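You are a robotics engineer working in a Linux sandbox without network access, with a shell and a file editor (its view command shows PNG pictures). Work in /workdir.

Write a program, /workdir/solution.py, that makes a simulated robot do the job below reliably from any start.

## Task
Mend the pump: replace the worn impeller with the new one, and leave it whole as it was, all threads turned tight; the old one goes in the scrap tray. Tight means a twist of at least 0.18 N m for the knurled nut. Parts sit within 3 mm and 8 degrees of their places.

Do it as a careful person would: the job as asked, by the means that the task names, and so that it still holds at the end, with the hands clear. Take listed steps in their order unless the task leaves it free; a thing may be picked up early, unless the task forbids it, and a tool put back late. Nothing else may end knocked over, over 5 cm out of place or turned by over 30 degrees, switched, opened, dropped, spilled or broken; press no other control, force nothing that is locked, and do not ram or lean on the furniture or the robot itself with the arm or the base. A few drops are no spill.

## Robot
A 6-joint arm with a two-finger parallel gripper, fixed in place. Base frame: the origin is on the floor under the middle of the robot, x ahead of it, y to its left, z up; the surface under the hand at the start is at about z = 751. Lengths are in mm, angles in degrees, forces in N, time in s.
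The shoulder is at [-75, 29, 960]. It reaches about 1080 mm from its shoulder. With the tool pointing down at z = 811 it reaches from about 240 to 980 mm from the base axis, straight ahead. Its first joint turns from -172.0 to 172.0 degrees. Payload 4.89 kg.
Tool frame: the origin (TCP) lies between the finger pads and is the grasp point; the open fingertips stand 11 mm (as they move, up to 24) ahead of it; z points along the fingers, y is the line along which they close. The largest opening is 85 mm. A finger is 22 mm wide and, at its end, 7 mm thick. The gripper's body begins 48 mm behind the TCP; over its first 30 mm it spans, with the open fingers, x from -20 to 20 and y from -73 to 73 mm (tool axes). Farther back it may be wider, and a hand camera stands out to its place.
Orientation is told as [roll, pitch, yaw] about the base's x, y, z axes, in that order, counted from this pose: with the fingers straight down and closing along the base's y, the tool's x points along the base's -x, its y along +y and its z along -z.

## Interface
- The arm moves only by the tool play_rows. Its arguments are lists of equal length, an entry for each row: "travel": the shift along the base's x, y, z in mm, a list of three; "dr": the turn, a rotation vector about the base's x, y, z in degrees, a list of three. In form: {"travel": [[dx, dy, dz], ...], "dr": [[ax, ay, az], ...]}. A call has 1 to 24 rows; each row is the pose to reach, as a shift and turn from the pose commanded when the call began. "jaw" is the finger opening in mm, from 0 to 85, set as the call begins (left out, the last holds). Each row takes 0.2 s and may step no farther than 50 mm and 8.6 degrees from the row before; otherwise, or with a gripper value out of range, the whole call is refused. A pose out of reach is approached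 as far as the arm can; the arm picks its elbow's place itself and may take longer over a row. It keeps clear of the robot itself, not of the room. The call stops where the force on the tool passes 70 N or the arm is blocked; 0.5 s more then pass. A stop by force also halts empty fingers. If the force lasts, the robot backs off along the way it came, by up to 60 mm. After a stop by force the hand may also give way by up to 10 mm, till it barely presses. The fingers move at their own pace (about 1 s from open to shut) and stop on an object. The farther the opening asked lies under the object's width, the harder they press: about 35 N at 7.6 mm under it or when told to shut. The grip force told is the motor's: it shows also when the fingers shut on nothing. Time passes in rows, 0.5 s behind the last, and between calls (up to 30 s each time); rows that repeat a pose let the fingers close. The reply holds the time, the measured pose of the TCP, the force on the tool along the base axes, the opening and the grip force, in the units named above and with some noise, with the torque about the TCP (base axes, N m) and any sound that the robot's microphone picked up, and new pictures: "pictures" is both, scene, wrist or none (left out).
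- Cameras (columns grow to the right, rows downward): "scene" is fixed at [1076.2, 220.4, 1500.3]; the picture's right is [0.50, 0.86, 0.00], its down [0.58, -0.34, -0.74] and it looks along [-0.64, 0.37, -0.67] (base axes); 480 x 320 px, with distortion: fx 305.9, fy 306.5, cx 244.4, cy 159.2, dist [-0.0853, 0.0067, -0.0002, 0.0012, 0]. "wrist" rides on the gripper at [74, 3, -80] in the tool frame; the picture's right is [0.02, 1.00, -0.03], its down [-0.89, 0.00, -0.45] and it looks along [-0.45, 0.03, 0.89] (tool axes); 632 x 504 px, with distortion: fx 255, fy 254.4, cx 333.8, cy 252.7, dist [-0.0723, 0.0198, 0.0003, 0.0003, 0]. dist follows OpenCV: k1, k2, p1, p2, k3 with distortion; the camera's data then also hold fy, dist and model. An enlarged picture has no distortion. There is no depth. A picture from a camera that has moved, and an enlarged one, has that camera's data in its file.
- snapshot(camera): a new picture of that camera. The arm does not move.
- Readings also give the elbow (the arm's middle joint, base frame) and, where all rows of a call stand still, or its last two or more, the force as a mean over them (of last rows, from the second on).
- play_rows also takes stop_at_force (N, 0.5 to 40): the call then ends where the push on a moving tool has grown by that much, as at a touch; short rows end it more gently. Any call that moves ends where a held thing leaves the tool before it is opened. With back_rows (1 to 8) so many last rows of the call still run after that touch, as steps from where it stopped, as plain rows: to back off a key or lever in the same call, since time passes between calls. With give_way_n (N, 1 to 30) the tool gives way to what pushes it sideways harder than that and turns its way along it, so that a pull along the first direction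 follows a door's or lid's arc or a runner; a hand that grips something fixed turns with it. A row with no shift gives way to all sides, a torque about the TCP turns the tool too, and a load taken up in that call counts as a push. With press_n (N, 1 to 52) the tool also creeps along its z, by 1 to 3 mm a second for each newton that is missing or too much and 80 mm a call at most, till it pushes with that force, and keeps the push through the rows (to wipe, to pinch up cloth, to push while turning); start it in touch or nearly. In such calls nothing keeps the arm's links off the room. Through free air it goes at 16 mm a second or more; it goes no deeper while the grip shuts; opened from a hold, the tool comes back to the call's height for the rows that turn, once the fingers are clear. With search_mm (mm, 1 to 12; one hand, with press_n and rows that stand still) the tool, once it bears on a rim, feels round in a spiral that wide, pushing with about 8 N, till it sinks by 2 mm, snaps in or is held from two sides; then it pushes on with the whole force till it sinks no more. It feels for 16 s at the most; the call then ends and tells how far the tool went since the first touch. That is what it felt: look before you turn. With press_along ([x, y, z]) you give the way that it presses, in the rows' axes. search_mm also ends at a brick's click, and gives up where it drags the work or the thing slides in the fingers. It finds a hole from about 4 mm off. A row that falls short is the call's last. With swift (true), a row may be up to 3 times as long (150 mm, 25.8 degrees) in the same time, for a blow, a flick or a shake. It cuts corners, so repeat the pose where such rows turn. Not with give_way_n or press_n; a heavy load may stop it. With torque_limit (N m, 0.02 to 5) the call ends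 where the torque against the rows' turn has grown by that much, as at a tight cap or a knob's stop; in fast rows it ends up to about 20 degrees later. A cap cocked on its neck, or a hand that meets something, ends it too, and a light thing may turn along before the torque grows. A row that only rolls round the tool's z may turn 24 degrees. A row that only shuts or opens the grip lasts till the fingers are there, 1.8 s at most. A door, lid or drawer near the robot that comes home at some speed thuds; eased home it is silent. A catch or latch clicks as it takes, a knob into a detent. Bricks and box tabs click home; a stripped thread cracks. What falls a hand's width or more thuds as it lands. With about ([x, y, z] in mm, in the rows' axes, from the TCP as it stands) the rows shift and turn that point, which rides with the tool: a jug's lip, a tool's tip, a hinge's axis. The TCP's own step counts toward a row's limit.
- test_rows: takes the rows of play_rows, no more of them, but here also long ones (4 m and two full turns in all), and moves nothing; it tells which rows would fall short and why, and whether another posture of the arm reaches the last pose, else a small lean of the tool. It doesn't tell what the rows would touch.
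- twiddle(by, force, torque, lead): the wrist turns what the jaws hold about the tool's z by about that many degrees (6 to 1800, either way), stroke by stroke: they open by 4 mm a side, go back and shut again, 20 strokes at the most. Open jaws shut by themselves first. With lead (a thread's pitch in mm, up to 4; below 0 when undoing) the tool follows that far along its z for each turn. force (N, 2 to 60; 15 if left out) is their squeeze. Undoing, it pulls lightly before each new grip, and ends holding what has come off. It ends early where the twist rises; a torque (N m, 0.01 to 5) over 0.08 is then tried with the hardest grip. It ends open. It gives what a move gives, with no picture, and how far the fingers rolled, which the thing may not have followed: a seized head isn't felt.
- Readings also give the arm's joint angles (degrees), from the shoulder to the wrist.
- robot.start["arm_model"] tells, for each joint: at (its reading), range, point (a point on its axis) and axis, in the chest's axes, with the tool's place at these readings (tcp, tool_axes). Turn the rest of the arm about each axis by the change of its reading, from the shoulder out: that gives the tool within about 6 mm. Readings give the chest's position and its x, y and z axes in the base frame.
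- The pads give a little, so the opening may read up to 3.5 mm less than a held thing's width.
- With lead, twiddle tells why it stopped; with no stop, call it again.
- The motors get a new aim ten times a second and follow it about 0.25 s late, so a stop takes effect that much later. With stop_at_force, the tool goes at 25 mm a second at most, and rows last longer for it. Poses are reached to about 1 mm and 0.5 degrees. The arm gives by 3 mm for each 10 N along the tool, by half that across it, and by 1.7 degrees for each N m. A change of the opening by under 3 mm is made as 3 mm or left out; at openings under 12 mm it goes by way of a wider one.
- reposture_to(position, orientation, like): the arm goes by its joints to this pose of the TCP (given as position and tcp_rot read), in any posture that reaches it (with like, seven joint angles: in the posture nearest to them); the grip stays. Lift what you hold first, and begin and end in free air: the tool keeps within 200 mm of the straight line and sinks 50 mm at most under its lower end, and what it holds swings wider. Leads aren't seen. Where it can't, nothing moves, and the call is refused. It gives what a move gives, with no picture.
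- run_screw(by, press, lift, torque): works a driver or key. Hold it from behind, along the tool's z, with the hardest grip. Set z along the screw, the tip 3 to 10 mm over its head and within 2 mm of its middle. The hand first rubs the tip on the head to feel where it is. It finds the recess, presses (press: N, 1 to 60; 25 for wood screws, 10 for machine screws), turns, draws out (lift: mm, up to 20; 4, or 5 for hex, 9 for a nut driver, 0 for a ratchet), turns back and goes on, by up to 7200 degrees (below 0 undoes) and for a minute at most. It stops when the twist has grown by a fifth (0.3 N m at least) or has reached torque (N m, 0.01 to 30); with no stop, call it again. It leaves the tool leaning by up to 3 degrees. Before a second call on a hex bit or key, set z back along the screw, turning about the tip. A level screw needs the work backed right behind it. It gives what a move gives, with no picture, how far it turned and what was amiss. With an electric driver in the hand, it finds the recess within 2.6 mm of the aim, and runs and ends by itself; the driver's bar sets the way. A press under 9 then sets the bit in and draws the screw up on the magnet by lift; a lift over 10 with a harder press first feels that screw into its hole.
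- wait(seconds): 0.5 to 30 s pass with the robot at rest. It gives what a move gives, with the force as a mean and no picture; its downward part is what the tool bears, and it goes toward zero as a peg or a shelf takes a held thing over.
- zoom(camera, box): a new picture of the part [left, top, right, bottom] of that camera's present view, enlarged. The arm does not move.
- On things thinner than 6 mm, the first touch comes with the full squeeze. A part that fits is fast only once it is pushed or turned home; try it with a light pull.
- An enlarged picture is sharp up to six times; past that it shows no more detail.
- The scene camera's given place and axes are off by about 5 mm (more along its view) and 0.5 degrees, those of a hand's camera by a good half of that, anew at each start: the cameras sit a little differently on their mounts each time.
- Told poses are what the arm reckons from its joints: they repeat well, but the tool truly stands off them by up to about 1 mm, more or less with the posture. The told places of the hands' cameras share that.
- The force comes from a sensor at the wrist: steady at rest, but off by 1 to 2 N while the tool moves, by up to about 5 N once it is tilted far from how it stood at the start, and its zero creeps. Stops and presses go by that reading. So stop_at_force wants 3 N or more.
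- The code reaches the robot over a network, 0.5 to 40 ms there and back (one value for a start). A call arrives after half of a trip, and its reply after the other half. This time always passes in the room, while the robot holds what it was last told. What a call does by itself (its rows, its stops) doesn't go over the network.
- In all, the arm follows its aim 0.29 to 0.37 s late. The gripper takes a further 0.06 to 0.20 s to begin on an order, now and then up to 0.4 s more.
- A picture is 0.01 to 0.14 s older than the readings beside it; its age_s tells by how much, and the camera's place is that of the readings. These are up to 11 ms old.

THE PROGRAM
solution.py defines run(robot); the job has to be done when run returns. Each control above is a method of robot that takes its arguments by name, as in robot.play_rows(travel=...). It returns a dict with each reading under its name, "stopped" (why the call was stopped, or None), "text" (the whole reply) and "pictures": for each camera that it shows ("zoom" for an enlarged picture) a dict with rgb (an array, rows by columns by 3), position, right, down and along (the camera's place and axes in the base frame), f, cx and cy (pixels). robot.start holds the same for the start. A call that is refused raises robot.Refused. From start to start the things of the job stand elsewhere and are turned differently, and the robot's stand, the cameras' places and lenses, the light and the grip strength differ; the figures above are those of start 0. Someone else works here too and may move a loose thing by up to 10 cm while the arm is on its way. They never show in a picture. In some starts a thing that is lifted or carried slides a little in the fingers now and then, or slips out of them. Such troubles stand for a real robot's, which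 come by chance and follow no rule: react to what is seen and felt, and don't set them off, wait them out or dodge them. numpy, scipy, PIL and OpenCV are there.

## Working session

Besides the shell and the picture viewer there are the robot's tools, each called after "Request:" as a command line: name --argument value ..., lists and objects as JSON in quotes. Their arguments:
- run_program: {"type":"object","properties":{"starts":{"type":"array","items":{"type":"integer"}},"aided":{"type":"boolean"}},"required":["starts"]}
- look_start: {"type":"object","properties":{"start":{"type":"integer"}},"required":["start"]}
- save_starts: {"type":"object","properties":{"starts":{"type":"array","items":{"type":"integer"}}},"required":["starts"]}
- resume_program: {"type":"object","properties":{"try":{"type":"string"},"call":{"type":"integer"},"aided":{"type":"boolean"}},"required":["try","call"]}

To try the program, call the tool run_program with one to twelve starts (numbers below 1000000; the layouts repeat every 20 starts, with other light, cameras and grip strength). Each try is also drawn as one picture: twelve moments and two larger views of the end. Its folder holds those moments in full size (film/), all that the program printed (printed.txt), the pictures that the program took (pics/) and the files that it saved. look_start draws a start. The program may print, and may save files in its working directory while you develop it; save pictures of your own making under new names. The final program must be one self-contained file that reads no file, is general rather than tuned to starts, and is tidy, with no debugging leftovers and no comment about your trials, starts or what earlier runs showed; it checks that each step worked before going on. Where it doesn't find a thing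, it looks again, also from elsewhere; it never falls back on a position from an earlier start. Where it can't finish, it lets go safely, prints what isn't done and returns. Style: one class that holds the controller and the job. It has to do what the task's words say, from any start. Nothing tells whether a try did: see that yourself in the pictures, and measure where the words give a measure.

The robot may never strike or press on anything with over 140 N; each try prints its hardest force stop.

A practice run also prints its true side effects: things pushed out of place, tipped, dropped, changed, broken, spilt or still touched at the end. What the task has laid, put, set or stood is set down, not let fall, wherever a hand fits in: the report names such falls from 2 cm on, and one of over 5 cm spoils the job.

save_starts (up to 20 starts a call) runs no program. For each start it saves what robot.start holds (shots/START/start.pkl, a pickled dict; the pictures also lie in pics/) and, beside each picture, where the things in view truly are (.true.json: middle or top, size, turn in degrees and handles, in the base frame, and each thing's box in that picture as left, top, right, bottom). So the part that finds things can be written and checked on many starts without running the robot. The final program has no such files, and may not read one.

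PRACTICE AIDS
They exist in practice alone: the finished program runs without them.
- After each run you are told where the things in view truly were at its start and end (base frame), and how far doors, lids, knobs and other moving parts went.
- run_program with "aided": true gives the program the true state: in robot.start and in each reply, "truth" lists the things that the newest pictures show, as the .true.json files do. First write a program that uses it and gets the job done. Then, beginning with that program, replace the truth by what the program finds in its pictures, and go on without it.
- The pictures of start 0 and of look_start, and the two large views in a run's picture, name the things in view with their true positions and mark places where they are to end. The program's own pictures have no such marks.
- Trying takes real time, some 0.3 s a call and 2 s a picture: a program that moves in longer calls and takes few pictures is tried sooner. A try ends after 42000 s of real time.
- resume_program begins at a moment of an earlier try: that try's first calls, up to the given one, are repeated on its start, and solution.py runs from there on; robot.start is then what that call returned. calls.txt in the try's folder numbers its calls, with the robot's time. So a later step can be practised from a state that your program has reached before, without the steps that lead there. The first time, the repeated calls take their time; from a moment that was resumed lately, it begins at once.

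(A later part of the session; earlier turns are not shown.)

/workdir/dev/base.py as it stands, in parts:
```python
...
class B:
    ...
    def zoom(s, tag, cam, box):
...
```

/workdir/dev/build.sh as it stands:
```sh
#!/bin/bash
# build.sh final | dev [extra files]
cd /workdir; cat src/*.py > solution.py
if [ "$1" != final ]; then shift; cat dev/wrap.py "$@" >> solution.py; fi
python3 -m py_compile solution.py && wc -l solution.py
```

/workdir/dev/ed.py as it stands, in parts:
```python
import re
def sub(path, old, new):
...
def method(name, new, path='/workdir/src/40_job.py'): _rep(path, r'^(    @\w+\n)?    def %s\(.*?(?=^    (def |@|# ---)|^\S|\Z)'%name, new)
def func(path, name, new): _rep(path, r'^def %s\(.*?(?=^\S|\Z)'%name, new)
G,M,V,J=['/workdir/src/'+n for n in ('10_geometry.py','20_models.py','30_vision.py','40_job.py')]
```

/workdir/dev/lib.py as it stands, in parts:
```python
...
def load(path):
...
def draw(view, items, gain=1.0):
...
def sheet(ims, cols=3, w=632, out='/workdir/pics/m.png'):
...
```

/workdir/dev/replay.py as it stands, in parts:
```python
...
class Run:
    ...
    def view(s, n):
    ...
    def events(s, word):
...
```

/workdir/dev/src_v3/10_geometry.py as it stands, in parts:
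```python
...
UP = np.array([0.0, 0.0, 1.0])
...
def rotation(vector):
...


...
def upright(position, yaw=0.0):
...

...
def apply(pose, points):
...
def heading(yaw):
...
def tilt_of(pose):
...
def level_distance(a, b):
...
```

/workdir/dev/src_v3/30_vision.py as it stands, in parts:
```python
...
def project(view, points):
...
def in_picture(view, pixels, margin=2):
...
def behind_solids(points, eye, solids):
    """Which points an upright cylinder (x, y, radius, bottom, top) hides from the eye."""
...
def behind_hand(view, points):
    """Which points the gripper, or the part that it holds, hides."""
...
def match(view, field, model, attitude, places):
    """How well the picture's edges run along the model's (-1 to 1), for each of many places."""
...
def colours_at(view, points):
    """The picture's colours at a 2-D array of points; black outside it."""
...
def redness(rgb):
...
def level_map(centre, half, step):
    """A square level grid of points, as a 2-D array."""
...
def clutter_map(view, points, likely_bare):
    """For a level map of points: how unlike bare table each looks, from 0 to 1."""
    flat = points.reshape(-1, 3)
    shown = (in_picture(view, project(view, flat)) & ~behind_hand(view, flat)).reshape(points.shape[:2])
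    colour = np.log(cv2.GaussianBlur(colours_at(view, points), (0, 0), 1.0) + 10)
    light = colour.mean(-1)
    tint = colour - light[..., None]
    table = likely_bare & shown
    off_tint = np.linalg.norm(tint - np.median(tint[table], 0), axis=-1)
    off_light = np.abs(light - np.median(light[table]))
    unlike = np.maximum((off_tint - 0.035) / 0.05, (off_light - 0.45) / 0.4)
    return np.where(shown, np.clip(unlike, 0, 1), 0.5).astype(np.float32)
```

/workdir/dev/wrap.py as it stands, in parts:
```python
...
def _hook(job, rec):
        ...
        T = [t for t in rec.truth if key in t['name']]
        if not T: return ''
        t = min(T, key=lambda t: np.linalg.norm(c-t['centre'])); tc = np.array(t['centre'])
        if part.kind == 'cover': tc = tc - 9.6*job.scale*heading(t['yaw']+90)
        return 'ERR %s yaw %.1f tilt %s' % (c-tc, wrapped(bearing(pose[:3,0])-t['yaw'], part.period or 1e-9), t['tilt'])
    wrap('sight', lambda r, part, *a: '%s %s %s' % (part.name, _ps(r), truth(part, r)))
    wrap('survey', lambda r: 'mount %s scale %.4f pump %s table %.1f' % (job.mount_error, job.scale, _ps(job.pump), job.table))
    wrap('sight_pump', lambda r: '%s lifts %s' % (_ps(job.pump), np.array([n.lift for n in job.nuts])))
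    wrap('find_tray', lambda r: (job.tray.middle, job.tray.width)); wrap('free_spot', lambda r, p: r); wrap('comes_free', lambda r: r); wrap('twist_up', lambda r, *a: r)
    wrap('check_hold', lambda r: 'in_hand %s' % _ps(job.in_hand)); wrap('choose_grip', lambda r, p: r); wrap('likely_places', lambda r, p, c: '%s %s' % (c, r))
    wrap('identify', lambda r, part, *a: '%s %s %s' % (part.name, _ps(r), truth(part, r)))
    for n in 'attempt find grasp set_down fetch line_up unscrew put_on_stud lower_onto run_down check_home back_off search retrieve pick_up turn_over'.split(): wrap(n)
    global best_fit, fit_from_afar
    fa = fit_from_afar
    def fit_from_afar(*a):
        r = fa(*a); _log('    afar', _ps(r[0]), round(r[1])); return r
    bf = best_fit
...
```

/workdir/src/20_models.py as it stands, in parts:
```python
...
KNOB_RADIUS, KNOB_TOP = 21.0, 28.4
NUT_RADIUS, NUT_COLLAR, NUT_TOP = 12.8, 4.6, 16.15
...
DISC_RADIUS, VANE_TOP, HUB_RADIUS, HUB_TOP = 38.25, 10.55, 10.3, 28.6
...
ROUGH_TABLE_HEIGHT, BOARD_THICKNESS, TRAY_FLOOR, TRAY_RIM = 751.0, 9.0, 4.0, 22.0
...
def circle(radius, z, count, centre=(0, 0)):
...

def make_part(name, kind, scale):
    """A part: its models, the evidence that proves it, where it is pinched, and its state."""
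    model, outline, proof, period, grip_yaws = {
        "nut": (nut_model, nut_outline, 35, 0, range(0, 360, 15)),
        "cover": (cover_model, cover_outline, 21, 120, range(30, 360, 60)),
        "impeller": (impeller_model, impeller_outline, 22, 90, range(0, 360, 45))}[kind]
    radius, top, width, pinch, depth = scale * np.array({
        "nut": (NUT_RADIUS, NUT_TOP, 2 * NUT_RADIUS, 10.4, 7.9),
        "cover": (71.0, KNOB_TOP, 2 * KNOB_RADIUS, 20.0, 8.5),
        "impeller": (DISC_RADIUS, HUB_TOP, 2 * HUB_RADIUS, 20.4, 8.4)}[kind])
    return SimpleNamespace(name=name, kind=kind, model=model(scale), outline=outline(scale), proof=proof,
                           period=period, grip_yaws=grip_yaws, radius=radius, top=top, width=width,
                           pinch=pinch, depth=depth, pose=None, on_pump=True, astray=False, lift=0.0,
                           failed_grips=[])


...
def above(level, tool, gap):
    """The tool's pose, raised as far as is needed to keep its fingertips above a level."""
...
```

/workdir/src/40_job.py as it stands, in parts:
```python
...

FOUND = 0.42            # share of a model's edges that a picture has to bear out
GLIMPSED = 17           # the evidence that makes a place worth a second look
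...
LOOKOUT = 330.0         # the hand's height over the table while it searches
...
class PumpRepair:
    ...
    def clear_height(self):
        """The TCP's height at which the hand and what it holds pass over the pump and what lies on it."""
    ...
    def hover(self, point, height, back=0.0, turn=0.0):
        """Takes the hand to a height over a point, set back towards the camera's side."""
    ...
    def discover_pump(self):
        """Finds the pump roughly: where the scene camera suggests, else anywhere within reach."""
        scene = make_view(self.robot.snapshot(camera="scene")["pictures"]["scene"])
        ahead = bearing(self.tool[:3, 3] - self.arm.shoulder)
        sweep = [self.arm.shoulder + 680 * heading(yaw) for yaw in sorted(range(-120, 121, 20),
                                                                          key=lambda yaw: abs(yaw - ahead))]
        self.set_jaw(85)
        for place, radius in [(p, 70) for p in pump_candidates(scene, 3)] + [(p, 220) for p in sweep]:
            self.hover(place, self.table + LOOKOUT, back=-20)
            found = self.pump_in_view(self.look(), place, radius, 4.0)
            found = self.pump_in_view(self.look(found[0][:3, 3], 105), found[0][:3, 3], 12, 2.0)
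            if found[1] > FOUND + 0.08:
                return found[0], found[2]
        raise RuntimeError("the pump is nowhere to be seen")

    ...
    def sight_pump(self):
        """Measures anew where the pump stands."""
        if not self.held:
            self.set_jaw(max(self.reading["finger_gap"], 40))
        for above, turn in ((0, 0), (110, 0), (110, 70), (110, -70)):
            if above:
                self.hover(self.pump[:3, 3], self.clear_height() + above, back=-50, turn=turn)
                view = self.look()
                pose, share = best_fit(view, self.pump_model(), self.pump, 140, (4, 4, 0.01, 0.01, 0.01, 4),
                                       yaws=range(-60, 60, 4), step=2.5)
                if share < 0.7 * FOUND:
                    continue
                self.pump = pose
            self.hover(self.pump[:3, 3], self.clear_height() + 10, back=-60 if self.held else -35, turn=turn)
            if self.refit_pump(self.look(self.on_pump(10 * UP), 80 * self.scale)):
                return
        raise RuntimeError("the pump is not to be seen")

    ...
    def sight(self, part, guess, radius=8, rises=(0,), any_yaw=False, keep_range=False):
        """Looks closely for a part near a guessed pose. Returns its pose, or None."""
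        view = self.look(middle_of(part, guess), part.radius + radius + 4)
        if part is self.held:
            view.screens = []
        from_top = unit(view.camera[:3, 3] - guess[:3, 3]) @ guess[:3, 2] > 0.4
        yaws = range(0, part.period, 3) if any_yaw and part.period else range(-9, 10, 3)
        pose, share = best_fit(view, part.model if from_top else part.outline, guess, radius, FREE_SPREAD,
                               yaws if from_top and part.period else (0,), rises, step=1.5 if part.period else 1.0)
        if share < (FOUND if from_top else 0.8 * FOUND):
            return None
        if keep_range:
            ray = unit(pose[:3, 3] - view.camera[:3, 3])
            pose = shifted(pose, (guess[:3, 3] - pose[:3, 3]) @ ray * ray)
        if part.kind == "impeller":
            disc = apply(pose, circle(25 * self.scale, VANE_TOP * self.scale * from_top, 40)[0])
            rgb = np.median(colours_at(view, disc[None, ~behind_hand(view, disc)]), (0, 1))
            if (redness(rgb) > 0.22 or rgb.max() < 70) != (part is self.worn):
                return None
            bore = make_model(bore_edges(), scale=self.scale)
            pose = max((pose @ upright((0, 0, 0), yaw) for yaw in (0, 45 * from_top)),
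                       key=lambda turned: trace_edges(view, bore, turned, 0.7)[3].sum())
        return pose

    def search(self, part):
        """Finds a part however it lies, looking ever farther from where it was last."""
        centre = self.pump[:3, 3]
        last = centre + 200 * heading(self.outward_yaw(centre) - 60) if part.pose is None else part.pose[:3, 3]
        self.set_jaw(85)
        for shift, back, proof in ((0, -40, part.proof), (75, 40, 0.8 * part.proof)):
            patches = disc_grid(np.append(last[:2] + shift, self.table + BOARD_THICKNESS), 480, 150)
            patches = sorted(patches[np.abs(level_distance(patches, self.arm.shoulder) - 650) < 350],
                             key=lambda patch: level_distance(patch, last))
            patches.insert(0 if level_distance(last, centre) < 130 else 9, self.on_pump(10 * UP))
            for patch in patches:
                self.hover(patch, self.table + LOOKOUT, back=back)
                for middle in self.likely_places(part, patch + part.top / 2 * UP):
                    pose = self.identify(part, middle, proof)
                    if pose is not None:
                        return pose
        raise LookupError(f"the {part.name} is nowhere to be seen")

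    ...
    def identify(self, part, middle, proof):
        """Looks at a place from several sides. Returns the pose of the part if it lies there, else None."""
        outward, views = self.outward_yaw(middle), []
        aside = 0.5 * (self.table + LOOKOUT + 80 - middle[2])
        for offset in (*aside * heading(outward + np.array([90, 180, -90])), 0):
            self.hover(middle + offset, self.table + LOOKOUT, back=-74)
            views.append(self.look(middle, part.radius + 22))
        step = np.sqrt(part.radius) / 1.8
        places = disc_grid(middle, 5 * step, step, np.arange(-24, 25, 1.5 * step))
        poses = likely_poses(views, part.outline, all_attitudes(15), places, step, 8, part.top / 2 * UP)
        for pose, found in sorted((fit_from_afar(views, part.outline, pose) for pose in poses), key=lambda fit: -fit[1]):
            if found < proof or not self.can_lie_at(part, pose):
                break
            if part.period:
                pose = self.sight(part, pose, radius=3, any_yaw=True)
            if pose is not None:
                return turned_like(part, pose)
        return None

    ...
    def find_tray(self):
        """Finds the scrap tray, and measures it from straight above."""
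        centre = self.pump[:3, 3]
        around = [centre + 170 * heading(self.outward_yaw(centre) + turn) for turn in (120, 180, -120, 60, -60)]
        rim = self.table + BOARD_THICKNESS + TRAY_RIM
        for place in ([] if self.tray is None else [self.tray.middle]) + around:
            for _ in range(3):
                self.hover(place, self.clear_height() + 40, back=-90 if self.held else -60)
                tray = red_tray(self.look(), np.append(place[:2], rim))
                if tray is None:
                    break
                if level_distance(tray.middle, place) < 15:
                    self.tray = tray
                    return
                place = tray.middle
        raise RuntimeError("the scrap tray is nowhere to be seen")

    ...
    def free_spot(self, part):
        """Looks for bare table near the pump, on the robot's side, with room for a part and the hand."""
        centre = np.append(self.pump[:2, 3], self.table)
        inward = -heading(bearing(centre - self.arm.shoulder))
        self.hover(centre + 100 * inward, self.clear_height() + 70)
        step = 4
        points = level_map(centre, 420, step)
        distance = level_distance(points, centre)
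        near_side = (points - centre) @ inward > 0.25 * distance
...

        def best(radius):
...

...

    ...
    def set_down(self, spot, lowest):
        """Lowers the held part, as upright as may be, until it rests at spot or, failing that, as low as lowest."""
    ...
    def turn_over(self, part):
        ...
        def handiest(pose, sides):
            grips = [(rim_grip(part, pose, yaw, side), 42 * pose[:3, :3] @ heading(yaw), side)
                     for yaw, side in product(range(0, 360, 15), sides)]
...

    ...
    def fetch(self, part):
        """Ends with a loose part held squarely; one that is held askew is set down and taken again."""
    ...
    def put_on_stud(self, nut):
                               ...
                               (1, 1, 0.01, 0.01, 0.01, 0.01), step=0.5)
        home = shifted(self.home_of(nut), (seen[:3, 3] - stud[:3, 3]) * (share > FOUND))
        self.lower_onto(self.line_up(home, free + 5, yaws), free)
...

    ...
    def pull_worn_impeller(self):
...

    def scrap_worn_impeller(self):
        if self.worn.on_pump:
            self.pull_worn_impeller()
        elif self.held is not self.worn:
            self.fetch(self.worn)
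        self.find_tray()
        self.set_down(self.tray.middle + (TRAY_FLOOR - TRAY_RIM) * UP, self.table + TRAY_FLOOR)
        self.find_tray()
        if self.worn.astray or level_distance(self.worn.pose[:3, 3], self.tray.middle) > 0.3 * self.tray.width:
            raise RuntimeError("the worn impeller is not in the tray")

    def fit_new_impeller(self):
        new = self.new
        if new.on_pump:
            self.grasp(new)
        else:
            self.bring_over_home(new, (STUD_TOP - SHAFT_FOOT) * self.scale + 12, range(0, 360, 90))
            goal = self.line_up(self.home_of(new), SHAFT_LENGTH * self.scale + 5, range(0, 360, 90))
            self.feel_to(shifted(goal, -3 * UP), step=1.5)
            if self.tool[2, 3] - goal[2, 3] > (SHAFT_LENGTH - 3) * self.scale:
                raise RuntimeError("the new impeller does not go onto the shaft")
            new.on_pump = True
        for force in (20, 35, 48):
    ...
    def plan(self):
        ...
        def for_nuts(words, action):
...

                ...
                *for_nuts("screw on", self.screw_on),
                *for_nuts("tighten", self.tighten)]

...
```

```bash
cd /workdir && python3 - <<'E'
exec(open('/workdir/dev/ed.py').read())
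func(M,'make_part','''
def make_part(name, kind, scale):
    """A part: its models, the share and the evidence that show it is there, its grips and its state."""
    model, outline, share, proof, period, grip_yaws = {
        "nut": (nut_model, nut_outline, 0.42, 35, 0, range(0, 360, 15)),
        "cover": (cover_model, cover_outline, 0.31, 21, 120, range(30, 360, 60)),
        "impeller": (impeller_model, impeller_outline, 0.31, 22, 90, range(0, 360, 45))}[kind]
    radius, top, width, pinch, depth = scale * np.array({
        "nut": (NUT_RADIUS, NUT_TOP, 2 * NUT_RADIUS, 10.4, 7.9),
        "cover": (71.0, KNOB_TOP, 2 * KNOB_RADIUS, 20.0, 8.5),
        "impeller": (DISC_RADIUS, HUB_TOP, 2 * HUB_RADIUS, 20.4, 8.4)}[kind])
    return SimpleNamespace(name=name, kind=kind, model=model(scale), outline=outline(scale), share=share, proof=proof,
                           period=period, grip_yaws=grip_yaws, radius=radius, top=top, width=width, pinch=pinch,
                           depth=depth, pose=None, on_pump=True, astray=False, lift=0.0, failed_grips=[])
''')
func(V,'visible','''
def shown(view, points):
    """Which points lie in the picture and clear of the hand."""
    flat = points.reshape(-1, 3)
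    return (in_picture(view, project(view, flat)) & ~behind_hand(view, flat)).reshape(points.shape[:-1])


def visible(view, model, pose):
    """Which of the model's edge points the view shows at this pose."""
    eye = apply(np.linalg.inv(pose), view.camera[:3, 3])
    return shown(view, apply(pose, model.points)) & ~behind_solids(model.points, eye, model.solids)
''')
func(V,'red_tray','''
def looks_rusty(view, part, pose):
    """Tells the worn impeller, which is dark or brown, from the new one, which is white."""
    disc = apply(pose, circle(0.65 * part.radius, 0, 40)[0])
    rgb = np.median(colours_at(view, disc[None]), (0, 1))
    return redness(rgb) > 0.25 * np.log((rgb[1] + 1) / 45)


def red_tray(view, centre):
    """The tray's rim (its middle, width and corners): a red square band in the level plane round centre."""
    step = 3
    points, offsets = level_map(centre, 330, step), level_map(0, 120, step)
    red = (redness(colours_at(view, points)) - np.median(redness(view.rgb)) > 0.45) & shown(view, points)
    tray, best = None, 0.5
    for width, yaw in product(range(104, 150, 4), range(0, 90, 3)):
        beyond = np.abs(offsets @ rotation(yaw * UP)).max(-1) - width / 2
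        inner, outer = np.abs(beyond + 5) < 5, np.abs(beyond - 5) < 5
        scores = cv2.filter2D(red.astype(np.float32), -1, inner / inner.sum() - outer / outer.sum())
        if scores.max() > best:
            best, middle = scores.max(), points[np.unravel_index(scores.argmax(), scores.shape)]
            corners = middle + width / np.sqrt(2) * heading(yaw + 45.0 + 90 * np.arange(4))
            tray = SimpleNamespace(middle=middle, width=width, corners=corners)
    return tray
''')
sub(V,"""    flat = points.reshape(-1, 3)
    shown = (in_picture(view, project(view, flat)) & ~behind_hand(view, flat)).reshape(points.shape[:2])
    colour""","""    seen = shown(view, points)
    colour""")
sub(V,"likely_bare & shown","likely_bare & seen"); sub(V,"np.where(shown,","np.where(seen,")
sub(J,"FOUND = 0.42            # share of a model's edges that a picture has to bear out","FOUND = 0.35            # share of the pump's edges that a picture has to bear out")
sub(J,"found[1] > FOUND + 0.08","found[1] > 1.4 * FOUND")
sub(J,"if share < 0.7 * FOUND:","if share < 0.8 * FOUND:")
sub(J,"if share < (FOUND if from_top else 0.8 * FOUND):","if share < part.share:")
sub(J,"""            disc = apply(pose, circle(25 * self.scale, VANE_TOP * self.scale * from_top, 40)[0])
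            rgb = np.median(colours_at(view, disc[None, ~behind_hand(view, disc)]), (0, 1))
            if (redness(rgb) > 0.22 or rgb.max() < 70) != (part is self.worn):
                return None
""","")
sub(J,"""                break
            if part.period:
""","""                break
            if part.kind == "impeller" and looks_rusty(views[-1], part, pose) != (part is self.worn):
                break
            if part.period:
""")
sub(J,"(0, -40, part.proof)","(0, -25, part.proof)")
sub(J,"self.table + LOOKOUT, back=-74)","self.table + LOOKOUT, back=-55)")
sub(J,"self.hover(place, self.clear_height() + 40, back=-90 if self.held else -60)","self.hover(place, self.table + LOOKOUT, back=-50)")
sub(J,"centre + 100 * inward, self.clear_height() + 70","centre + 115 * inward, self.clear_height() + 90")
sub(J,"42 * pose[:3, :3] @ heading(yaw)","55 * pose[:3, :3] @ heading(yaw)")
sub(J,"* (share > FOUND))","* (share > nut.share))")
method('scrap_worn_impeller','''
    def scrap_worn_impeller(self):
        if self.worn.on_pump:
            self.pull_worn_impeller()
        elif self.held is not self.worn:
            if self.is_scrapped():
                return
            self.fetch(self.worn)
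        self.set_down(self.find_tray(), self.table + TRAY_FLOOR)
        if not self.is_scrapped():
            raise RuntimeError("the worn impeller is not in the tray")

    def is_scrapped(self):
        """Looks whether the worn impeller stands on the tray's floor."""
        floor = self.find_tray()
        room = self.tray.width / 2 - self.worn.radius
        pose = self.sight(self.worn, upright(floor), 1.4 * room + 3, rises=(-BOARD_THICKNESS, 0), any_yaw=True)
        if pose is None or tilt_of(pose) > 8:
            return False
        self.worn.pose, self.worn.astray = pose, False
        return True
''')
sub(J,'''"""Finds the scrap tray, and measures it from straight above."""''','''"""Finds the scrap tray and measures it from above. Returns the middle of its floor."""''')
sub(J,"""                    self.tray = tray
                    return
""","""                    self.tray = tray
                    return tray.middle + (TRAY_FLOOR - TRAY_RIM) * UP
""")
sub(J,"""                *for_nuts("tighten", self.tighten)]""","""                *for_nuts("tighten", self.tighten),
                ("see that the worn impeller is still in the tray", self.scrap_worn_impeller)]""")
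E
cat > dev/t13.py <<'E'
exec(open('/workdir/dev/replay.py').read())
from multiprocessing import Pool
cv2.setNumThreads(1)
def one(d):
    try: R=Run(d)
    except StopIteration: return []
    T=next((t for c in R.calls if isinstance(c[2],dict) for t in c[2].get('truth') or [] if t['name']=='scrap tray'),None)
    if T is None: return []
    on=False; pics=[]; out=[]
    for l in R.L:
        if l.startswith('> find_tray'): on=True
        if l.startswith(('< find_tray','! find_tray')): on=False
        m=re.match(r'  c\d+ \w+ pic (\d+)',l)
        if m and on: pics.append(int(m[1]))
    for n in pics[:6]:
        v=R.view(n); c=np.append(T['centre'][:2],R.table+31); t0=time.process_time(); tr=red_tray(v,c+(31,-47,0))
        out.append((v.name,round(shown(v,level_map(c,55,5)).mean(),2),None if tr is None else (round(level_distance(tr.middle,c)),tr.width-T['size'][0]),time.process_time()-t0))
    return out
with Pool(2) as P: res=sum(P.map(one,sorted(glob.glob('/workdir/runs/01[28]_start*')+glob.glob('/workdir/runs/021_start*'))),[])
print(len(res),np.mean([r[3] for r in res])); print('none',[r[:2] for r in res if r[2] is None])
ok=[r for r in res if r[2]]; print(np.bincount([r[2][0] for r in ok])); print(sorted([r[:3] for r in ok],key=lambda r:-r[2][0])[:10]); print(np.percentile([r[2][1] for r in ok],[0,10,50,90,100]))
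E
python3 dev/t13.py | sed 's/np.float64//g'
```

```text
112 0.8830224250446432
none [('start20 #10', (0.45)), ('start60 #14', (0.35)), ('start72 #64', (0.26))]
[ 0 79 20  1  6  1  0  1  0  0  1]
[('start60 #60', (0.94), (10, -14.0)), ('start64 #169', (0.94), (7, -3.0)), ('start69 #14', (0.61), (5, -3.0)), ('start20 #33', (0.97), (4, -2.0)), ('start27 #10', (0.99), (4, -3.0)), ('start27 #11', (1.0), (4, -3.0)), ('start34 #33', (0.85), (4, -5.0)), ('start43 #14', (0.96), (4, 0.0)), ('start64 #14', (0.94), (4, -3.0)), ('start69 #15', (1.0), (3, 1.0))]
[-14.  -3.  -1.   1.   2.]
```

```bash
cd /workdir && cat > /tmp/a.py <<'E'
exec(open('/workdir/dev/replay.py').read())
out={'new':[], 'wor':[]}
for d in sorted(glob.glob('/workdir/runs/01[4789]_start*')+glob.glob('/workdir/runs/021_start*')):
    try: R=Run(d)
    except StopIteration: continue
    F={f['pic']:f for f in pickle.load(open(d+'/rec.pkl','rb'))['fits']}; part=make_part('n','impeller',R.scale); k=0
    for n,l in R.events('identify'):
        if 'impeller' in l and 'None' not in l and n in F and k<6:
            k+=1; v=R.view(n); disc=apply(F[n]['pose'],circle(.65*part.radius,0,40)[0]); rgb=np.median(colours_at(v,disc[None]),(0,1)); out[l[11:14]].append((round(float(redness(rgb)-.25*np.log((rgb[1]+1)/45)),2),rgb.round().tolist()))
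    for n,l in list(R.events('sight worn'))[-1:]:
        if 'None' not in l:
            v=R.view(n); disc=apply(F[n]['pose'],circle(.65*part.radius,0,40)[0]); rgb=np.median(colours_at(v,disc[None,~behind_hand(v,disc)]),(0,1)); out['wor'].append((round(float(redness(rgb)-.25*np.log((rgb[1]+1)/45)),2),rgb.round().tolist()))
for k,v in out.items(): v.sort(); print(k,len(v),v[:3],v[-3:])
R=Run('/workdir/runs/021_start72'); im=cv2.rotate(draw(R.view(2),[]),cv2.ROTATE_180)
L=[f for f in glob.glob('/workdir/runs/018_start47/pics/*zoom.png')]; R2=Run('/workdir/runs/018_start47')
sheet([im]+[cv2.rotate(draw(R2.view(n),[]),cv2.ROTATE_180) for n in (2,34,43)],2,760)
E
python3 /tmp/a.py
```

```text
new 75 [(-0.43, [201.0, 210.0, 205.0]), (-0.41, [208.0, 212.0, 210.0]), (-0.4, [153.0, 166.0, 158.0])] [(-0.15, [141.0, 126.0, 110.0]), (-0.14, [143.0, 126.0, 111.0]), (-0.09, [134.0, 115.0, 95.0])]
wor 56 [(0.09, [91.0, 72.0, 54.0]), (0.11, [81.0, 65.0, 48.0]), (0.13, [107.0, 79.0, 50.0])] [(0.6, [49.0, 27.0, 18.0]), (0.61, [52.0, 28.0, 11.0]), (0.64, [52.0, 27.0, 13.0])]
```

View /workdir/pics/m.png

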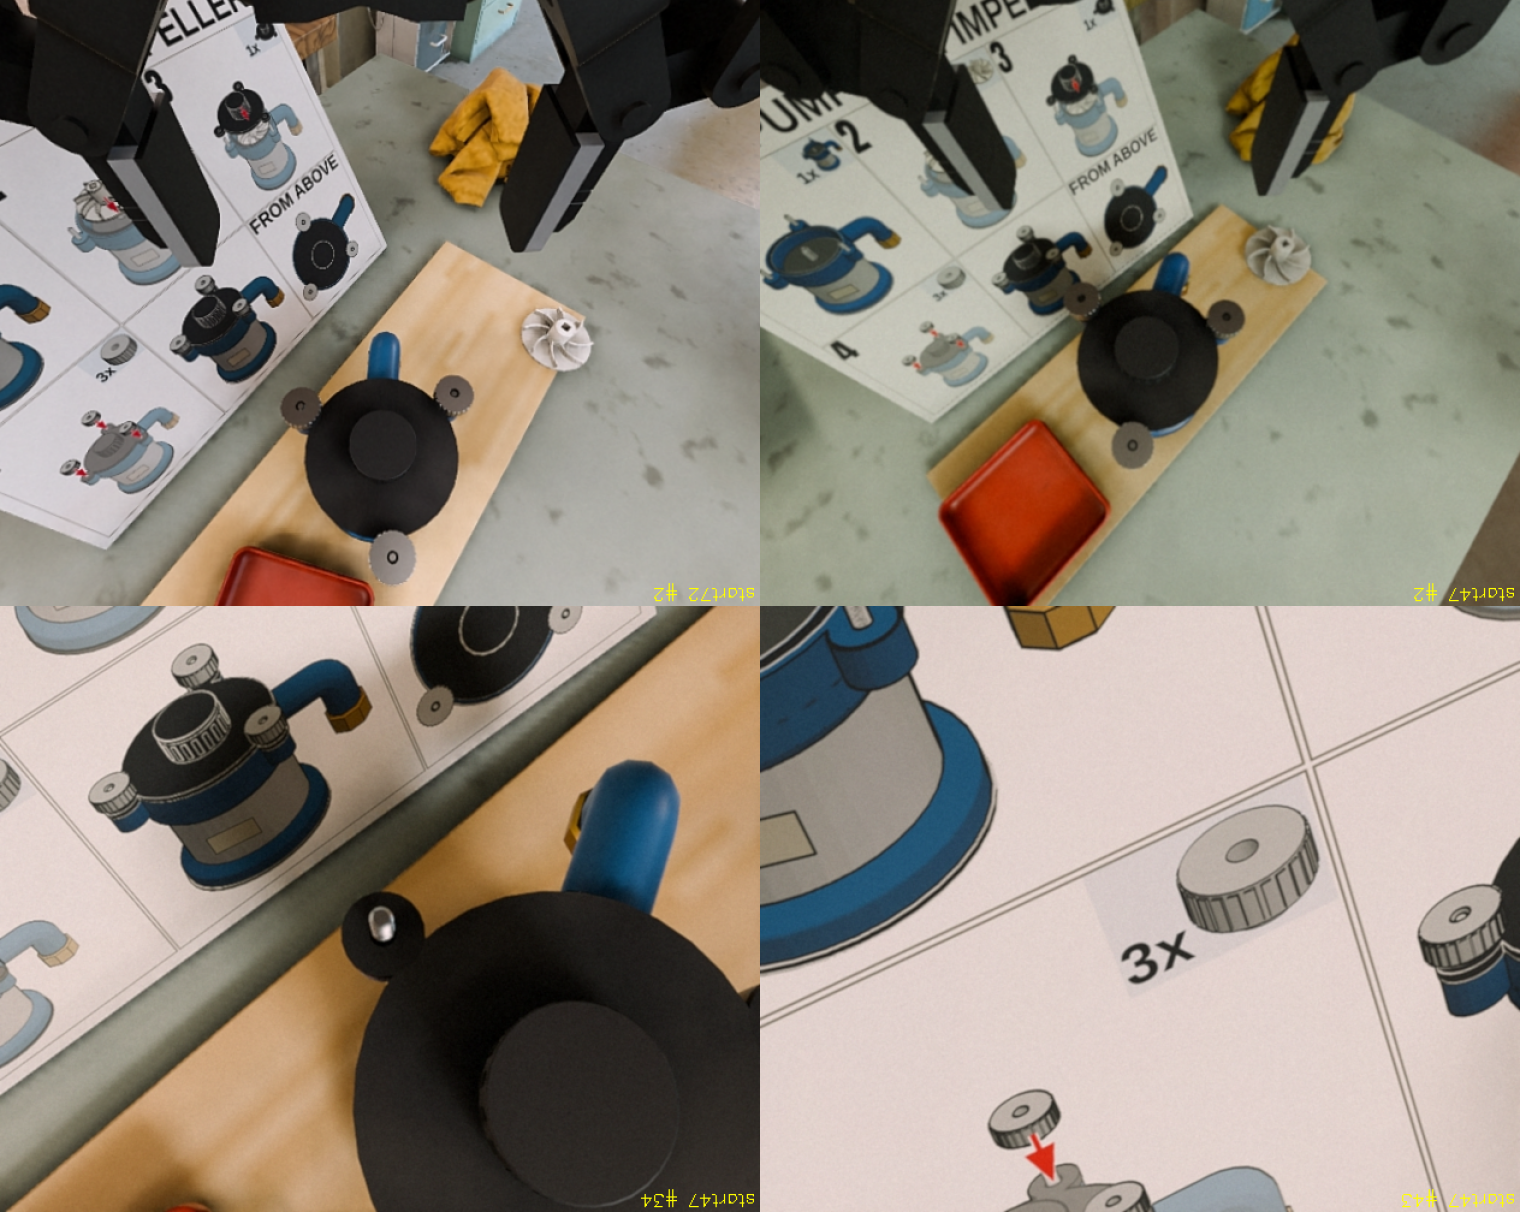

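```bash
cd /workdir && cat > /tmp/a.py <<'E'
exec(open('/workdir/dev/replay.py').read())
out={'new':[], 'wor':[]}
for d in sorted(glob.glob('/workdir/runs/01[24789]_start*')+glob.glob('/workdir/runs/021_start*')):
    try: R=Run(d)
    except StopIteration: continue
    F={f['pic']:f for f in pickle.load(open(d+'/rec.pkl','rb'))['fits']}; part=make_part('n','impeller',R.scale); k=0
    E=[(n,l[11:14]) for n,l in R.events('identify') if 'impeller' in l and 'None' not in l and n in F][:6]+[(n,'wor') for n,l in R.events('sight worn') if 'None' not in l][-1:]+[(n,'new') for n,l in R.events('sight new') if 'None' not in l][:1]
    for n,k in E:
        v=R.view(n); disc=apply(F[n]['pose'],circle(.65*part.radius,0,40)[0]); rgb=np.median(colours_at(v,disc[None,~behind_hand(v,disc)]),(0,1))
        out[k].append([redness(rgb),np.log((rgb[1]+1)/45),np.log(rgb[1]/np.percentile(v.rgb[...,1],90)),np.log(rgb[2]/np.percentile(v.rgb[...,2],97)),np.log(rgb[1]/np.percentile(v.rgb[...,1],98))])
for k,v in out.items(): v=np.array(v); print(k,len(v)); print(np.percentile(np.c_[v,v[:,0]-.25*v[:,1],v[:,0]-.5*v[:,2],v[:,0]-.5*v[:,3]],[0,3,50,97,100],axis=0))
E
python3 /tmp/a.py
```

```text
new 134
[[-0.08  0.89 -0.37 -0.52 -0.46 -0.43 -0.04 -0.04]
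 [-0.07  0.96 -0.3  -0.47 -0.42 -0.4  -0.04  0.04]
 [ 0.03  1.23 -0.18 -0.31 -0.28 -0.29  0.11  0.17]
 [ 0.13  1.54 -0.   -0.03 -0.03 -0.15  0.22  0.31]
 [ 0.15  1.57  0.03 -0.01 -0.01 -0.09  0.33  0.41]]
wor 67
[[ 0.2  -0.72 -1.86 -2.55 -1.93  0.09  0.48  0.83]
 [ 0.21 -0.48 -1.82 -2.34 -1.87  0.13  0.51  0.89]
 [ 0.37  0.01 -1.19 -1.6  -1.38  0.38  0.94  1.14]
 [ 0.49  0.43 -0.5  -1.24 -0.98  0.6   1.31  1.66]
 [ 0.53  0.57 -0.45 -1.18 -0.9   0.64  1.34  1.71]]
```

```bash
cd /workdir && python3 - <<'E'
exec(open('/workdir/dev/ed.py').read())
func(V,'looks_rusty','''
def looks_rusty(view, part, pose):
    """Tells the brown, worn impeller from the white, new one by how little blue it shows."""
    disc = apply(pose, circle(0.65 * part.radius, 0, 40)[0])
    return np.median(colours_at(view, disc[None])[..., 2]) < 0.43 * np.percentile(view.rgb[..., 2], 97)
''')
E
sed -i "s/wrap('free_spot', lambda r, p: r)/wrap('free_spot', lambda r, p: r); wrap('is_scrapped', lambda r: r)/" dev/wrap.py; dev/build.sh dev
```

```text
1762 solution.py
```

Request:
run_program --starts '[72,112,113,114,115,116,117,118,119,120,121,122]'

```text
start 72: the program ran to its end; ended at 1216 s after 739 calls; force stops 0; side effects: none; picture: runs/022_start72/film.png
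truly, at the start (base frame, mm): new impeller middle [730.0, 565.0, 779.0], turned -3.0 degrees; intake cover middle [486.0, 630.0, 891.0], turned 17.0 degrees; knurled nut middle [471.0, 680.0, 890.0], turned 17.0 degrees; knurled nut middle [446.0, 576.0, 890.0], turned 17.0 degrees; knurled nut middle [548.0, 607.0, 891.0], turned -10.0 degrees; scrap top [344.0, 591.0, 769.0], turned -63.0 degrees
truly, at the end (base frame, mm): intake cover middle [488.0, 630.0, 891.0], turned 16.0 degrees; knurled nut middle [473.0, 679.0, 890.0], turned -137.0 degrees; knurled nut middle [448.0, 576.0, 890.0], turned -65.0 degrees; knurled nut middle [550.0, 606.0, 890.0], turned -26.0 degrees; worn impeller middle [345.0, 593.0, 783.0], turned 30.0 degrees; scrap top [345.0, 591.0, 769.0], turned -63.0 degrees; spare sump pump middle [507.0, 633.0, 831.0], turned 16.0 degrees; scrap tray middle [345.0, 591.0, 776.0], turned -63.0 degrees; pump work board middle [509.0, 623.0, 761.0], turned 5.0 degrees; sump pump leaflet middle [486.0, 872.0, 889.0], turned 6.0 degrees
take off nut 1: the first nut slipped out of the fingers
The pump is mended.

start 112: the program ran to its end; ended at 1044 s after 652 calls; force stops 0; side effects: none; picture: runs/022_start112/film.png
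truly, at the start (base frame, mm): new impeller middle [730.0, 565.0, 779.0], turned -3.0 degrees; intake cover middle [486.0, 630.0, 891.0], turned 17.0 degrees; knurled nut middle [471.0, 680.0, 890.0], turned 17.0 degrees; knurled nut middle [446.0, 576.0, 890.0], turned 17.0 degrees; knurled nut middle [548.0, 607.0, 891.0], turned -10.0 degrees; scrap top [344.0, 591.0, 769.0], turned -63.0 degrees; scrap tray middle [344.0, 591.0, 776.0], turned -63.0 degrees
truly, at the end (base frame, mm): intake cover middle [485.0, 633.0, 891.0], turned 15.0 degrees; knurled nut middle [472.0, 683.0, 890.0], turned -61.0 degrees; knurled nut middle [444.0, 580.0, 890.0], turned -65.0 degrees; knurled nut middle [547.0, 608.0, 890.0], turned 17.0 degrees; worn impeller middle [346.0, 594.0, 783.0], turned 31.0 degrees; scrap top [344.0, 592.0, 769.0], turned -63.0 degrees; spare sump pump middle [505.0, 636.0, 831.0], turned 15.0 degrees; scrap tray middle [344.0, 592.0, 776.0], turned -63.0 degrees; pump work board middle [508.0, 624.0, 761.0], turned 5.0 degrees; sump pump leaflet middle [486.0, 872.0, 889.0], turned 6.0 degrees
The pump is mended.

start 113: the program ran to its end; ended at 993 s after 621 calls; force stops 0; side effects: none; picture: runs/022_start113/film.png
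truly, at the start (base frame, mm): new impeller middle [708.0, 724.0, 775.0], turned -123.0 degrees; intake cover middle [467.0, 671.0, 896.0], turned 20.0 degrees; knurled nut middle [449.0, 723.0, 894.0], turned 20.0 degrees; knurled nut middle [428.0, 610.0, 894.0], turned 20.0 degrees; knurled nut middle [536.0, 649.0, 894.0], turned 20.0 degrees; scrap top [326.0, 649.0, 764.0], turned -74.0 degrees
truly, at the end (base frame, mm): intake cover middle [468.0, 673.0, 896.0], turned 18.0 degrees; knurled nut middle [450.0, 725.0, 894.0], turned 25.0 degrees; knurled nut middle [428.0, 613.0, 894.0], turned 25.0 degrees; knurled nut middle [536.0, 649.0, 894.0], turned 20.0 degrees; worn impeller middle [326.0, 651.0, 779.0], turned 15.0 degrees; scrap top [326.0, 650.0, 764.0], turned -74.0 degrees; spare sump pump middle [489.0, 677.0, 831.0], turned 19.0 degrees; scrap tray middle [326.0, 650.0, 771.0], turned -74.0 degrees; sump pump leaflet middle [438.0, 904.0, 883.0], turned -1.0 degrees; pump work board middle [484.0, 658.0, 755.0], turned 3.0 degrees
The pump is mended.

start 114: the program ran to its end; ended at 991 s after 622 calls; force stops 0; side effects: none; picture: runs/022_start114/film.png
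truly, at the start (base frame, mm): new impeller middle [658.0, 572.0, 781.0], turned -81.0 degrees; intake cover middle [472.0, 563.0, 890.0], turned 1.0 degrees; knurled nut middle [471.0, 613.0, 888.0], turned 1.0 degrees; knurled nut middle [421.0, 522.0, 889.0], turned 114.0 degrees; knurled nut middle [525.0, 525.0, 890.0], turned -146.0 degrees; scrap top [312.0, 557.0, 770.0], turned 10.0 degrees; spare sump pump middle [491.0, 561.0, 831.0], turned 1.0 degrees; pump work board middle [488.0, 571.0, 762.0], turned 3.0 degrees; scrap tray middle [312.0, 557.0, 777.0], turned 10.0 degrees
truly, at the end (base frame, mm): intake cover middle [472.0, 563.0, 890.0], turned 0.0 degrees; knurled nut middle [472.0, 613.0, 888.0], turned 151.0 degrees; knurled nut middle [421.0, 524.0, 888.0], turned -86.0 degrees; knurled nut middle [524.0, 524.0, 888.0], turned 52.0 degrees; worn impeller middle [310.0, 557.0, 785.0], turned 16.0 degrees; scrap top [312.0, 557.0, 770.0], turned 10.0 degrees; spare sump pump middle [492.0, 561.0, 831.0], turned 0.0 degrees; scrap tray middle [312.0, 557.0, 777.0], turned 10.0 degrees; sump pump leaflet middle [488.0, 788.0, 891.0], turned 3.0 degrees; pump work board middle [488.0, 572.0, 762.0], turned 2.0 degrees
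truly, parts that move: shaker clamp pad slides from 0 (shut) to 8 (open) mm: 0 at the start, 0 to 0 on the way, 0 at the end
screw on nut 3: the third nut is no longer where it was seen
The pump is mended.

start 115: the program ran to its end; ended at 1016 s after 606 calls; force stops 0; side effects: none; picture: runs/022_start115/film.png
truly, at the start (base frame, mm): new impeller middle [799.0, 457.0, 780.0], turned 82.0 degrees; intake cover middle [594.0, 505.0, 901.0], turned 6.0 degrees; knurled nut middle [588.0, 560.0, 901.0], turned -85.0 degrees; knurled nut middle [541.0, 456.0, 899.0], turned 6.0 degrees; knurled nut middle [655.0, 467.0, 899.0], turned 6.0 degrees; scrap top [441.0, 529.0, 769.0], turned -113.0 degrees; spare sump pump middle [616.0, 505.0, 836.0], turned 6.0 degrees; scrap tray middle [441.0, 529.0, 776.0], turned -113.0 degrees
truly, at the end (base frame, mm): intake cover middle [592.0, 505.0, 901.0], turned 5.0 degrees; knurled nut middle [588.0, 560.0, 899.0], turned -36.0 degrees; knurled nut middle [540.0, 456.0, 899.0], turned 4.0 degrees; knurled nut middle [654.0, 467.0, 899.0], turned 22.0 degrees; worn impeller middle [442.0, 529.0, 784.0], turned -15.0 degrees; scrap top [441.0, 529.0, 769.0], turned -113.0 degrees; spare sump pump middle [615.0, 505.0, 836.0], turned 5.0 degrees; scrap tray middle [441.0, 529.0, 776.0], turned -113.0 degrees; pump work board middle [606.0, 519.0, 760.0], turned -6.0 degrees; sump pump leaflet middle [712.0, 741.0, 888.0], turned -14.0 degrees
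The pump is mended.

start 116: the program ran to its end; ended at 1261 s after 843 calls; force stops 0; side effects: none; picture: runs/022_start116/film.png
truly, at the start (base frame, mm): new impeller middle [596.0, -397.0, 768.0], turned -92.0 degrees; intake cover middle [614.0, -160.0, 884.0], turned -77.0 degrees; knurled nut middle [666.0, -148.0, 883.0], turned -77.0 degrees; knurled nut middle [561.0, -115.0, 884.0], turned 30.0 degrees; knurled nut middle [586.0, -223.0, 883.0], turned 51.0 degrees; scrap top [604.0, -7.0, 757.0], turned -167.0 degrees; scrap tray middle [604.0, -7.0, 765.0], turned -167.0 degrees; spare sump pump middle [617.0, -180.0, 822.0], turned -77.0 degrees; pump work board middle [631.0, -176.0, 748.0], turned -84.0 degrees; sump pump leaflet middle [866.0, -159.0, 876.0], turned -88.0 degrees
truly, at the end (base frame, mm): intake cover middle [615.0, -159.0, 884.0], turned -77.0 degrees; knurled nut middle [667.0, -148.0, 883.0], turned -120.0 degrees; knurled nut middle [562.0, -115.0, 883.0], turned 177.0 degrees; knurled nut middle [586.0, -222.0, 883.0], turned 53.0 degrees; worn impeller middle [602.0, -6.0, 772.0], turned -61.0 degrees; scrap top [604.0, -6.0, 757.0], turned -167.0 degrees; spare sump pump middle [617.0, -180.0, 822.0], turned -78.0 degrees; scrap tray middle [604.0, -6.0, 765.0], turned -167.0 degrees; sump pump leaflet middle [866.0, -159.0, 876.0], turned -88.0 degrees; pump work board middle [632.0, -176.0, 748.0], turned -84.0 degrees
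take off the cover: the cover slipped out of the fingers
screw on nut 2: the second nut slipped out of the fingers
screw on nut 2: the second nut slipped out of the fingers
screw on nut 2: the second nut slipped out of the fingers
The pump is mended.

start 117: the program ran to its end; ended at 998 s after 636 calls; force stops 0; side effects: none; picture: runs/022_start117/film.png
truly, at the start (base frame, mm): new impeller middle [889.0, 500.0, 777.0], turned -21.0 degrees; intake cover middle [649.0, 545.0, 887.0], turned -18.0 degrees; knurled nut middle [665.0, 593.0, 886.0], turned 128.0 degrees; knurled nut middle [587.0, 523.0, 886.0], turned -18.0 degrees; knurled nut middle [686.0, 491.0, 887.0], turned 158.0 degrees; scrap top [476.0, 536.0, 767.0], turned 6.0 degrees
truly, at the end (base frame, mm): intake cover middle [649.0, 546.0, 887.0], turned -19.0 degrees; knurled nut middle [666.0, 594.0, 886.0], turned 5.0 degrees; knurled nut middle [587.0, 525.0, 886.0], turned -133.0 degrees; knurled nut middle [686.0, 491.0, 886.0], turned 104.0 degrees; worn impeller middle [477.0, 537.0, 781.0], turned 0.0 degrees; scrap top [476.0, 536.0, 767.0], turned 6.0 degrees; spare sump pump middle [667.0, 538.0, 828.0], turned -19.0 degrees; scrap tray middle [476.0, 536.0, 773.0], turned 6.0 degrees; sump pump leaflet middle [590.0, 793.0, 887.0], turned -11.0 degrees; pump work board middle [636.0, 524.0, 758.0], turned -6.0 degrees
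fit the new impeller: something is in the way under the new impeller
The pump is mended.

start 118: the program ran to its end; ended at 985 s after 632 calls; force stops 0; side effects: none; picture: runs/022_start118/film.png
truly, at the start (base frame, mm): new impeller middle [651.0, 634.0, 776.0], turned 33.0 degrees; intake cover middle [408.0, 648.0, 885.0], turned -8.0 degrees; knurled nut middle [415.0, 697.0, 883.0], turned -8.0 degrees; knurled nut middle [352.0, 616.0, 883.0], turned -8.0 degrees; knurled nut middle [454.0, 602.0, 884.0], turned -38.0 degrees; scrap top [259.0, 631.0, 766.0], turned -86.0 degrees; scrap tray middle [259.0, 631.0, 773.0], turned -86.0 degrees
truly, at the end (base frame, mm): intake cover middle [409.0, 650.0, 885.0], turned -8.0 degrees; knurled nut middle [416.0, 698.0, 883.0], turned 69.0 degrees; knurled nut middle [352.0, 618.0, 883.0], turned 72.0 degrees; knurled nut middle [454.0, 603.0, 883.0], turned 70.0 degrees; worn impeller middle [260.0, 636.0, 780.0], turned 0.0 degrees; scrap top [260.0, 632.0, 766.0], turned -86.0 degrees; spare sump pump middle [428.0, 644.0, 826.0], turned -8.0 degrees; scrap tray middle [260.0, 632.0, 773.0], turned -86.0 degrees; sump pump leaflet middle [389.0, 890.0, 886.0], turned 11.0 degrees; pump work board middle [417.0, 652.0, 758.0], turned 6.0 degrees
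fit the new impeller: the new impeller is no longer where it was seen
The pump is mended.

start 119: the program ran to its end; ended at 992 s after 603 calls; force stops 0; side effects: none; picture: runs/022_start119/film.png
truly, at the start (base frame, mm): new impeller middle [837.0, 215.0, 773.0], turned -123.0 degrees; intake cover middle [722.0, 354.0, 891.0], turned -32.0 degrees; knurled nut middle [751.0, 400.0, 890.0], turned 137.0 degrees; knurled nut middle [652.0, 348.0, 891.0], turned 59.0 degrees; knurled nut middle [746.0, 288.0, 889.0], turned -32.0 degrees; scrap top [600.0, 473.0, 761.0], turned 44.0 degrees; spare sump pump middle [739.0, 341.0, 827.0], turned -32.0 degrees; scrap tray middle [600.0, 473.0, 768.0], turned 44.0 degrees
truly, at the end (base frame, mm): intake cover middle [722.0, 355.0, 891.0], turned -32.0 degrees; knurled nut middle [752.0, 400.0, 889.0], turned 93.0 degrees; knurled nut middle [652.0, 349.0, 889.0], turned 113.0 degrees; knurled nut middle [746.0, 288.0, 889.0], turned -28.0 degrees; worn impeller middle [601.0, 473.0, 777.0], turned -15.0 degrees; scrap top [600.0, 474.0, 761.0], turned 44.0 degrees; spare sump pump middle [739.0, 341.0, 827.0], turned -33.0 degrees; scrap tray middle [600.0, 474.0, 768.0], turned 44.0 degrees; pump work board middle [745.0, 351.0, 753.0], turned -44.0 degrees; sump pump leaflet middle [932.0, 505.0, 881.0], turned -44.0 degrees
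The pump is mended.

start 120: the program ran to its end; ended at 1016 s after 634 calls; force stops 0; side effects: none; picture: runs/022_start120/film.png
truly, at the start (base frame, mm): new impeller middle [770.0, 536.0, 774.0], turned 128.0 degrees; intake cover middle [581.0, 623.0, 884.0], turned -13.0 degrees; knurled nut middle [592.0, 673.0, 883.0], turned 173.0 degrees; knurled nut middle [521.0, 596.0, 883.0], turned 60.0 degrees; knurled nut middle [623.0, 573.0, 883.0], turned -31.0 degrees; scrap top [392.0, 569.0, 763.0], turned 46.0 degrees
truly, at the end (base frame, mm): intake cover middle [584.0, 625.0, 884.0], turned -13.0 degrees; knurled nut middle [595.0, 674.0, 882.0], turned 158.0 degrees; knurled nut middle [523.0, 598.0, 882.0], turned 62.0 degrees; knurled nut middle [624.0, 574.0, 882.0], turned -75.0 degrees; worn impeller middle [396.0, 570.0, 778.0], turned 0.0 degrees; scrap top [393.0, 569.0, 763.0], turned 46.0 degrees; spare sump pump middle [602.0, 618.0, 825.0], turned -13.0 degrees; scrap tray middle [393.0, 569.0, 770.0], turned 46.0 degrees; pump work board middle [569.0, 623.0, 755.0], turned -2.0 degrees; sump pump leaflet middle [546.0, 846.0, 884.0], turned 2.0 degrees
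The pump is mended.

start 121: the program ran to its end; ended at 921 s after 594 calls; force stops 0; side effects: none; picture: runs/022_start121/film.png
truly, at the start (base frame, mm): new impeller middle [744.0, 427.0, 777.0], turned -81.0 degrees; intake cover middle [532.0, 511.0, 893.0], turned -14.0 degrees; knurled nut middle [546.0, 563.0, 893.0], turned 119.0 degrees; knurled nut middle [469.0, 484.0, 893.0], turned -166.0 degrees; knurled nut middle [576.0, 457.0, 891.0], turned -14.0 degrees; scrap top [366.0, 520.0, 765.0], turned -27.0 degrees
truly, at the end (base frame, mm): intake cover middle [535.0, 512.0, 893.0], turned -16.0 degrees; knurled nut middle [549.0, 563.0, 891.0], turned 147.0 degrees; knurled nut middle [470.0, 486.0, 891.0], turned -120.0 degrees; knurled nut middle [576.0, 456.0, 891.0], turned 5.0 degrees; worn impeller middle [367.0, 521.0, 781.0], turned -15.0 degrees; scrap top [366.0, 520.0, 765.0], turned -27.0 degrees; spare sump pump middle [554.0, 504.0, 830.0], turned -16.0 degrees; sump pump leaflet middle [442.0, 746.0, 885.0], turned -4.0 degrees; scrap tray middle [366.0, 520.0, 772.0], turned -27.0 degrees; pump work board middle [531.0, 519.0, 757.0], turned -4.0 degrees
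The pump is mended.

start 122: the program ran to its end; ended at 1055 s after 644 calls; force stops 0; side effects: none; picture: runs/022_start122/film.png
truly, at the start (base frame, mm): new impeller middle [679.0, 607.0, 777.0], turned 13.0 degrees; intake cover middle [452.0, 597.0, 889.0], turned 18.0 degrees; knurled nut middle [436.0, 646.0, 888.0], turned 18.0 degrees; knurled nut middle [414.0, 542.0, 889.0], turned -69.0 degrees; knurled nut middle [515.0, 575.0, 888.0], turned 18.0 degrees; scrap top [291.0, 572.0, 767.0], turned 162.0 degrees
truly, at the end (base frame, mm): intake cover middle [455.0, 597.0, 889.0], turned 18.0 degrees; knurled nut middle [438.0, 646.0, 888.0], turned 69.0 degrees; knurled nut middle [417.0, 542.0, 888.0], turned 15.0 degrees; knurled nut middle [518.0, 575.0, 888.0], turned 61.0 degrees; worn impeller middle [292.0, 571.0, 781.0], turned 15.0 degrees; scrap top [292.0, 572.0, 767.0], turned 162.0 degrees; spare sump pump middle [474.0, 601.0, 829.0], turned 18.0 degrees; scrap tray middle [292.0, 572.0, 773.0], turned 162.0 degrees; sump pump leaflet middle [439.0, 803.0, 887.0], turned 4.0 degrees; pump work board middle [475.0, 584.0, 758.0], turned 4.0 degrees
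fit the new impeller: the new impeller does not go onto the shaft
screw on nut 3: the third nut slipped out of the fingers
The pump is mended.
```

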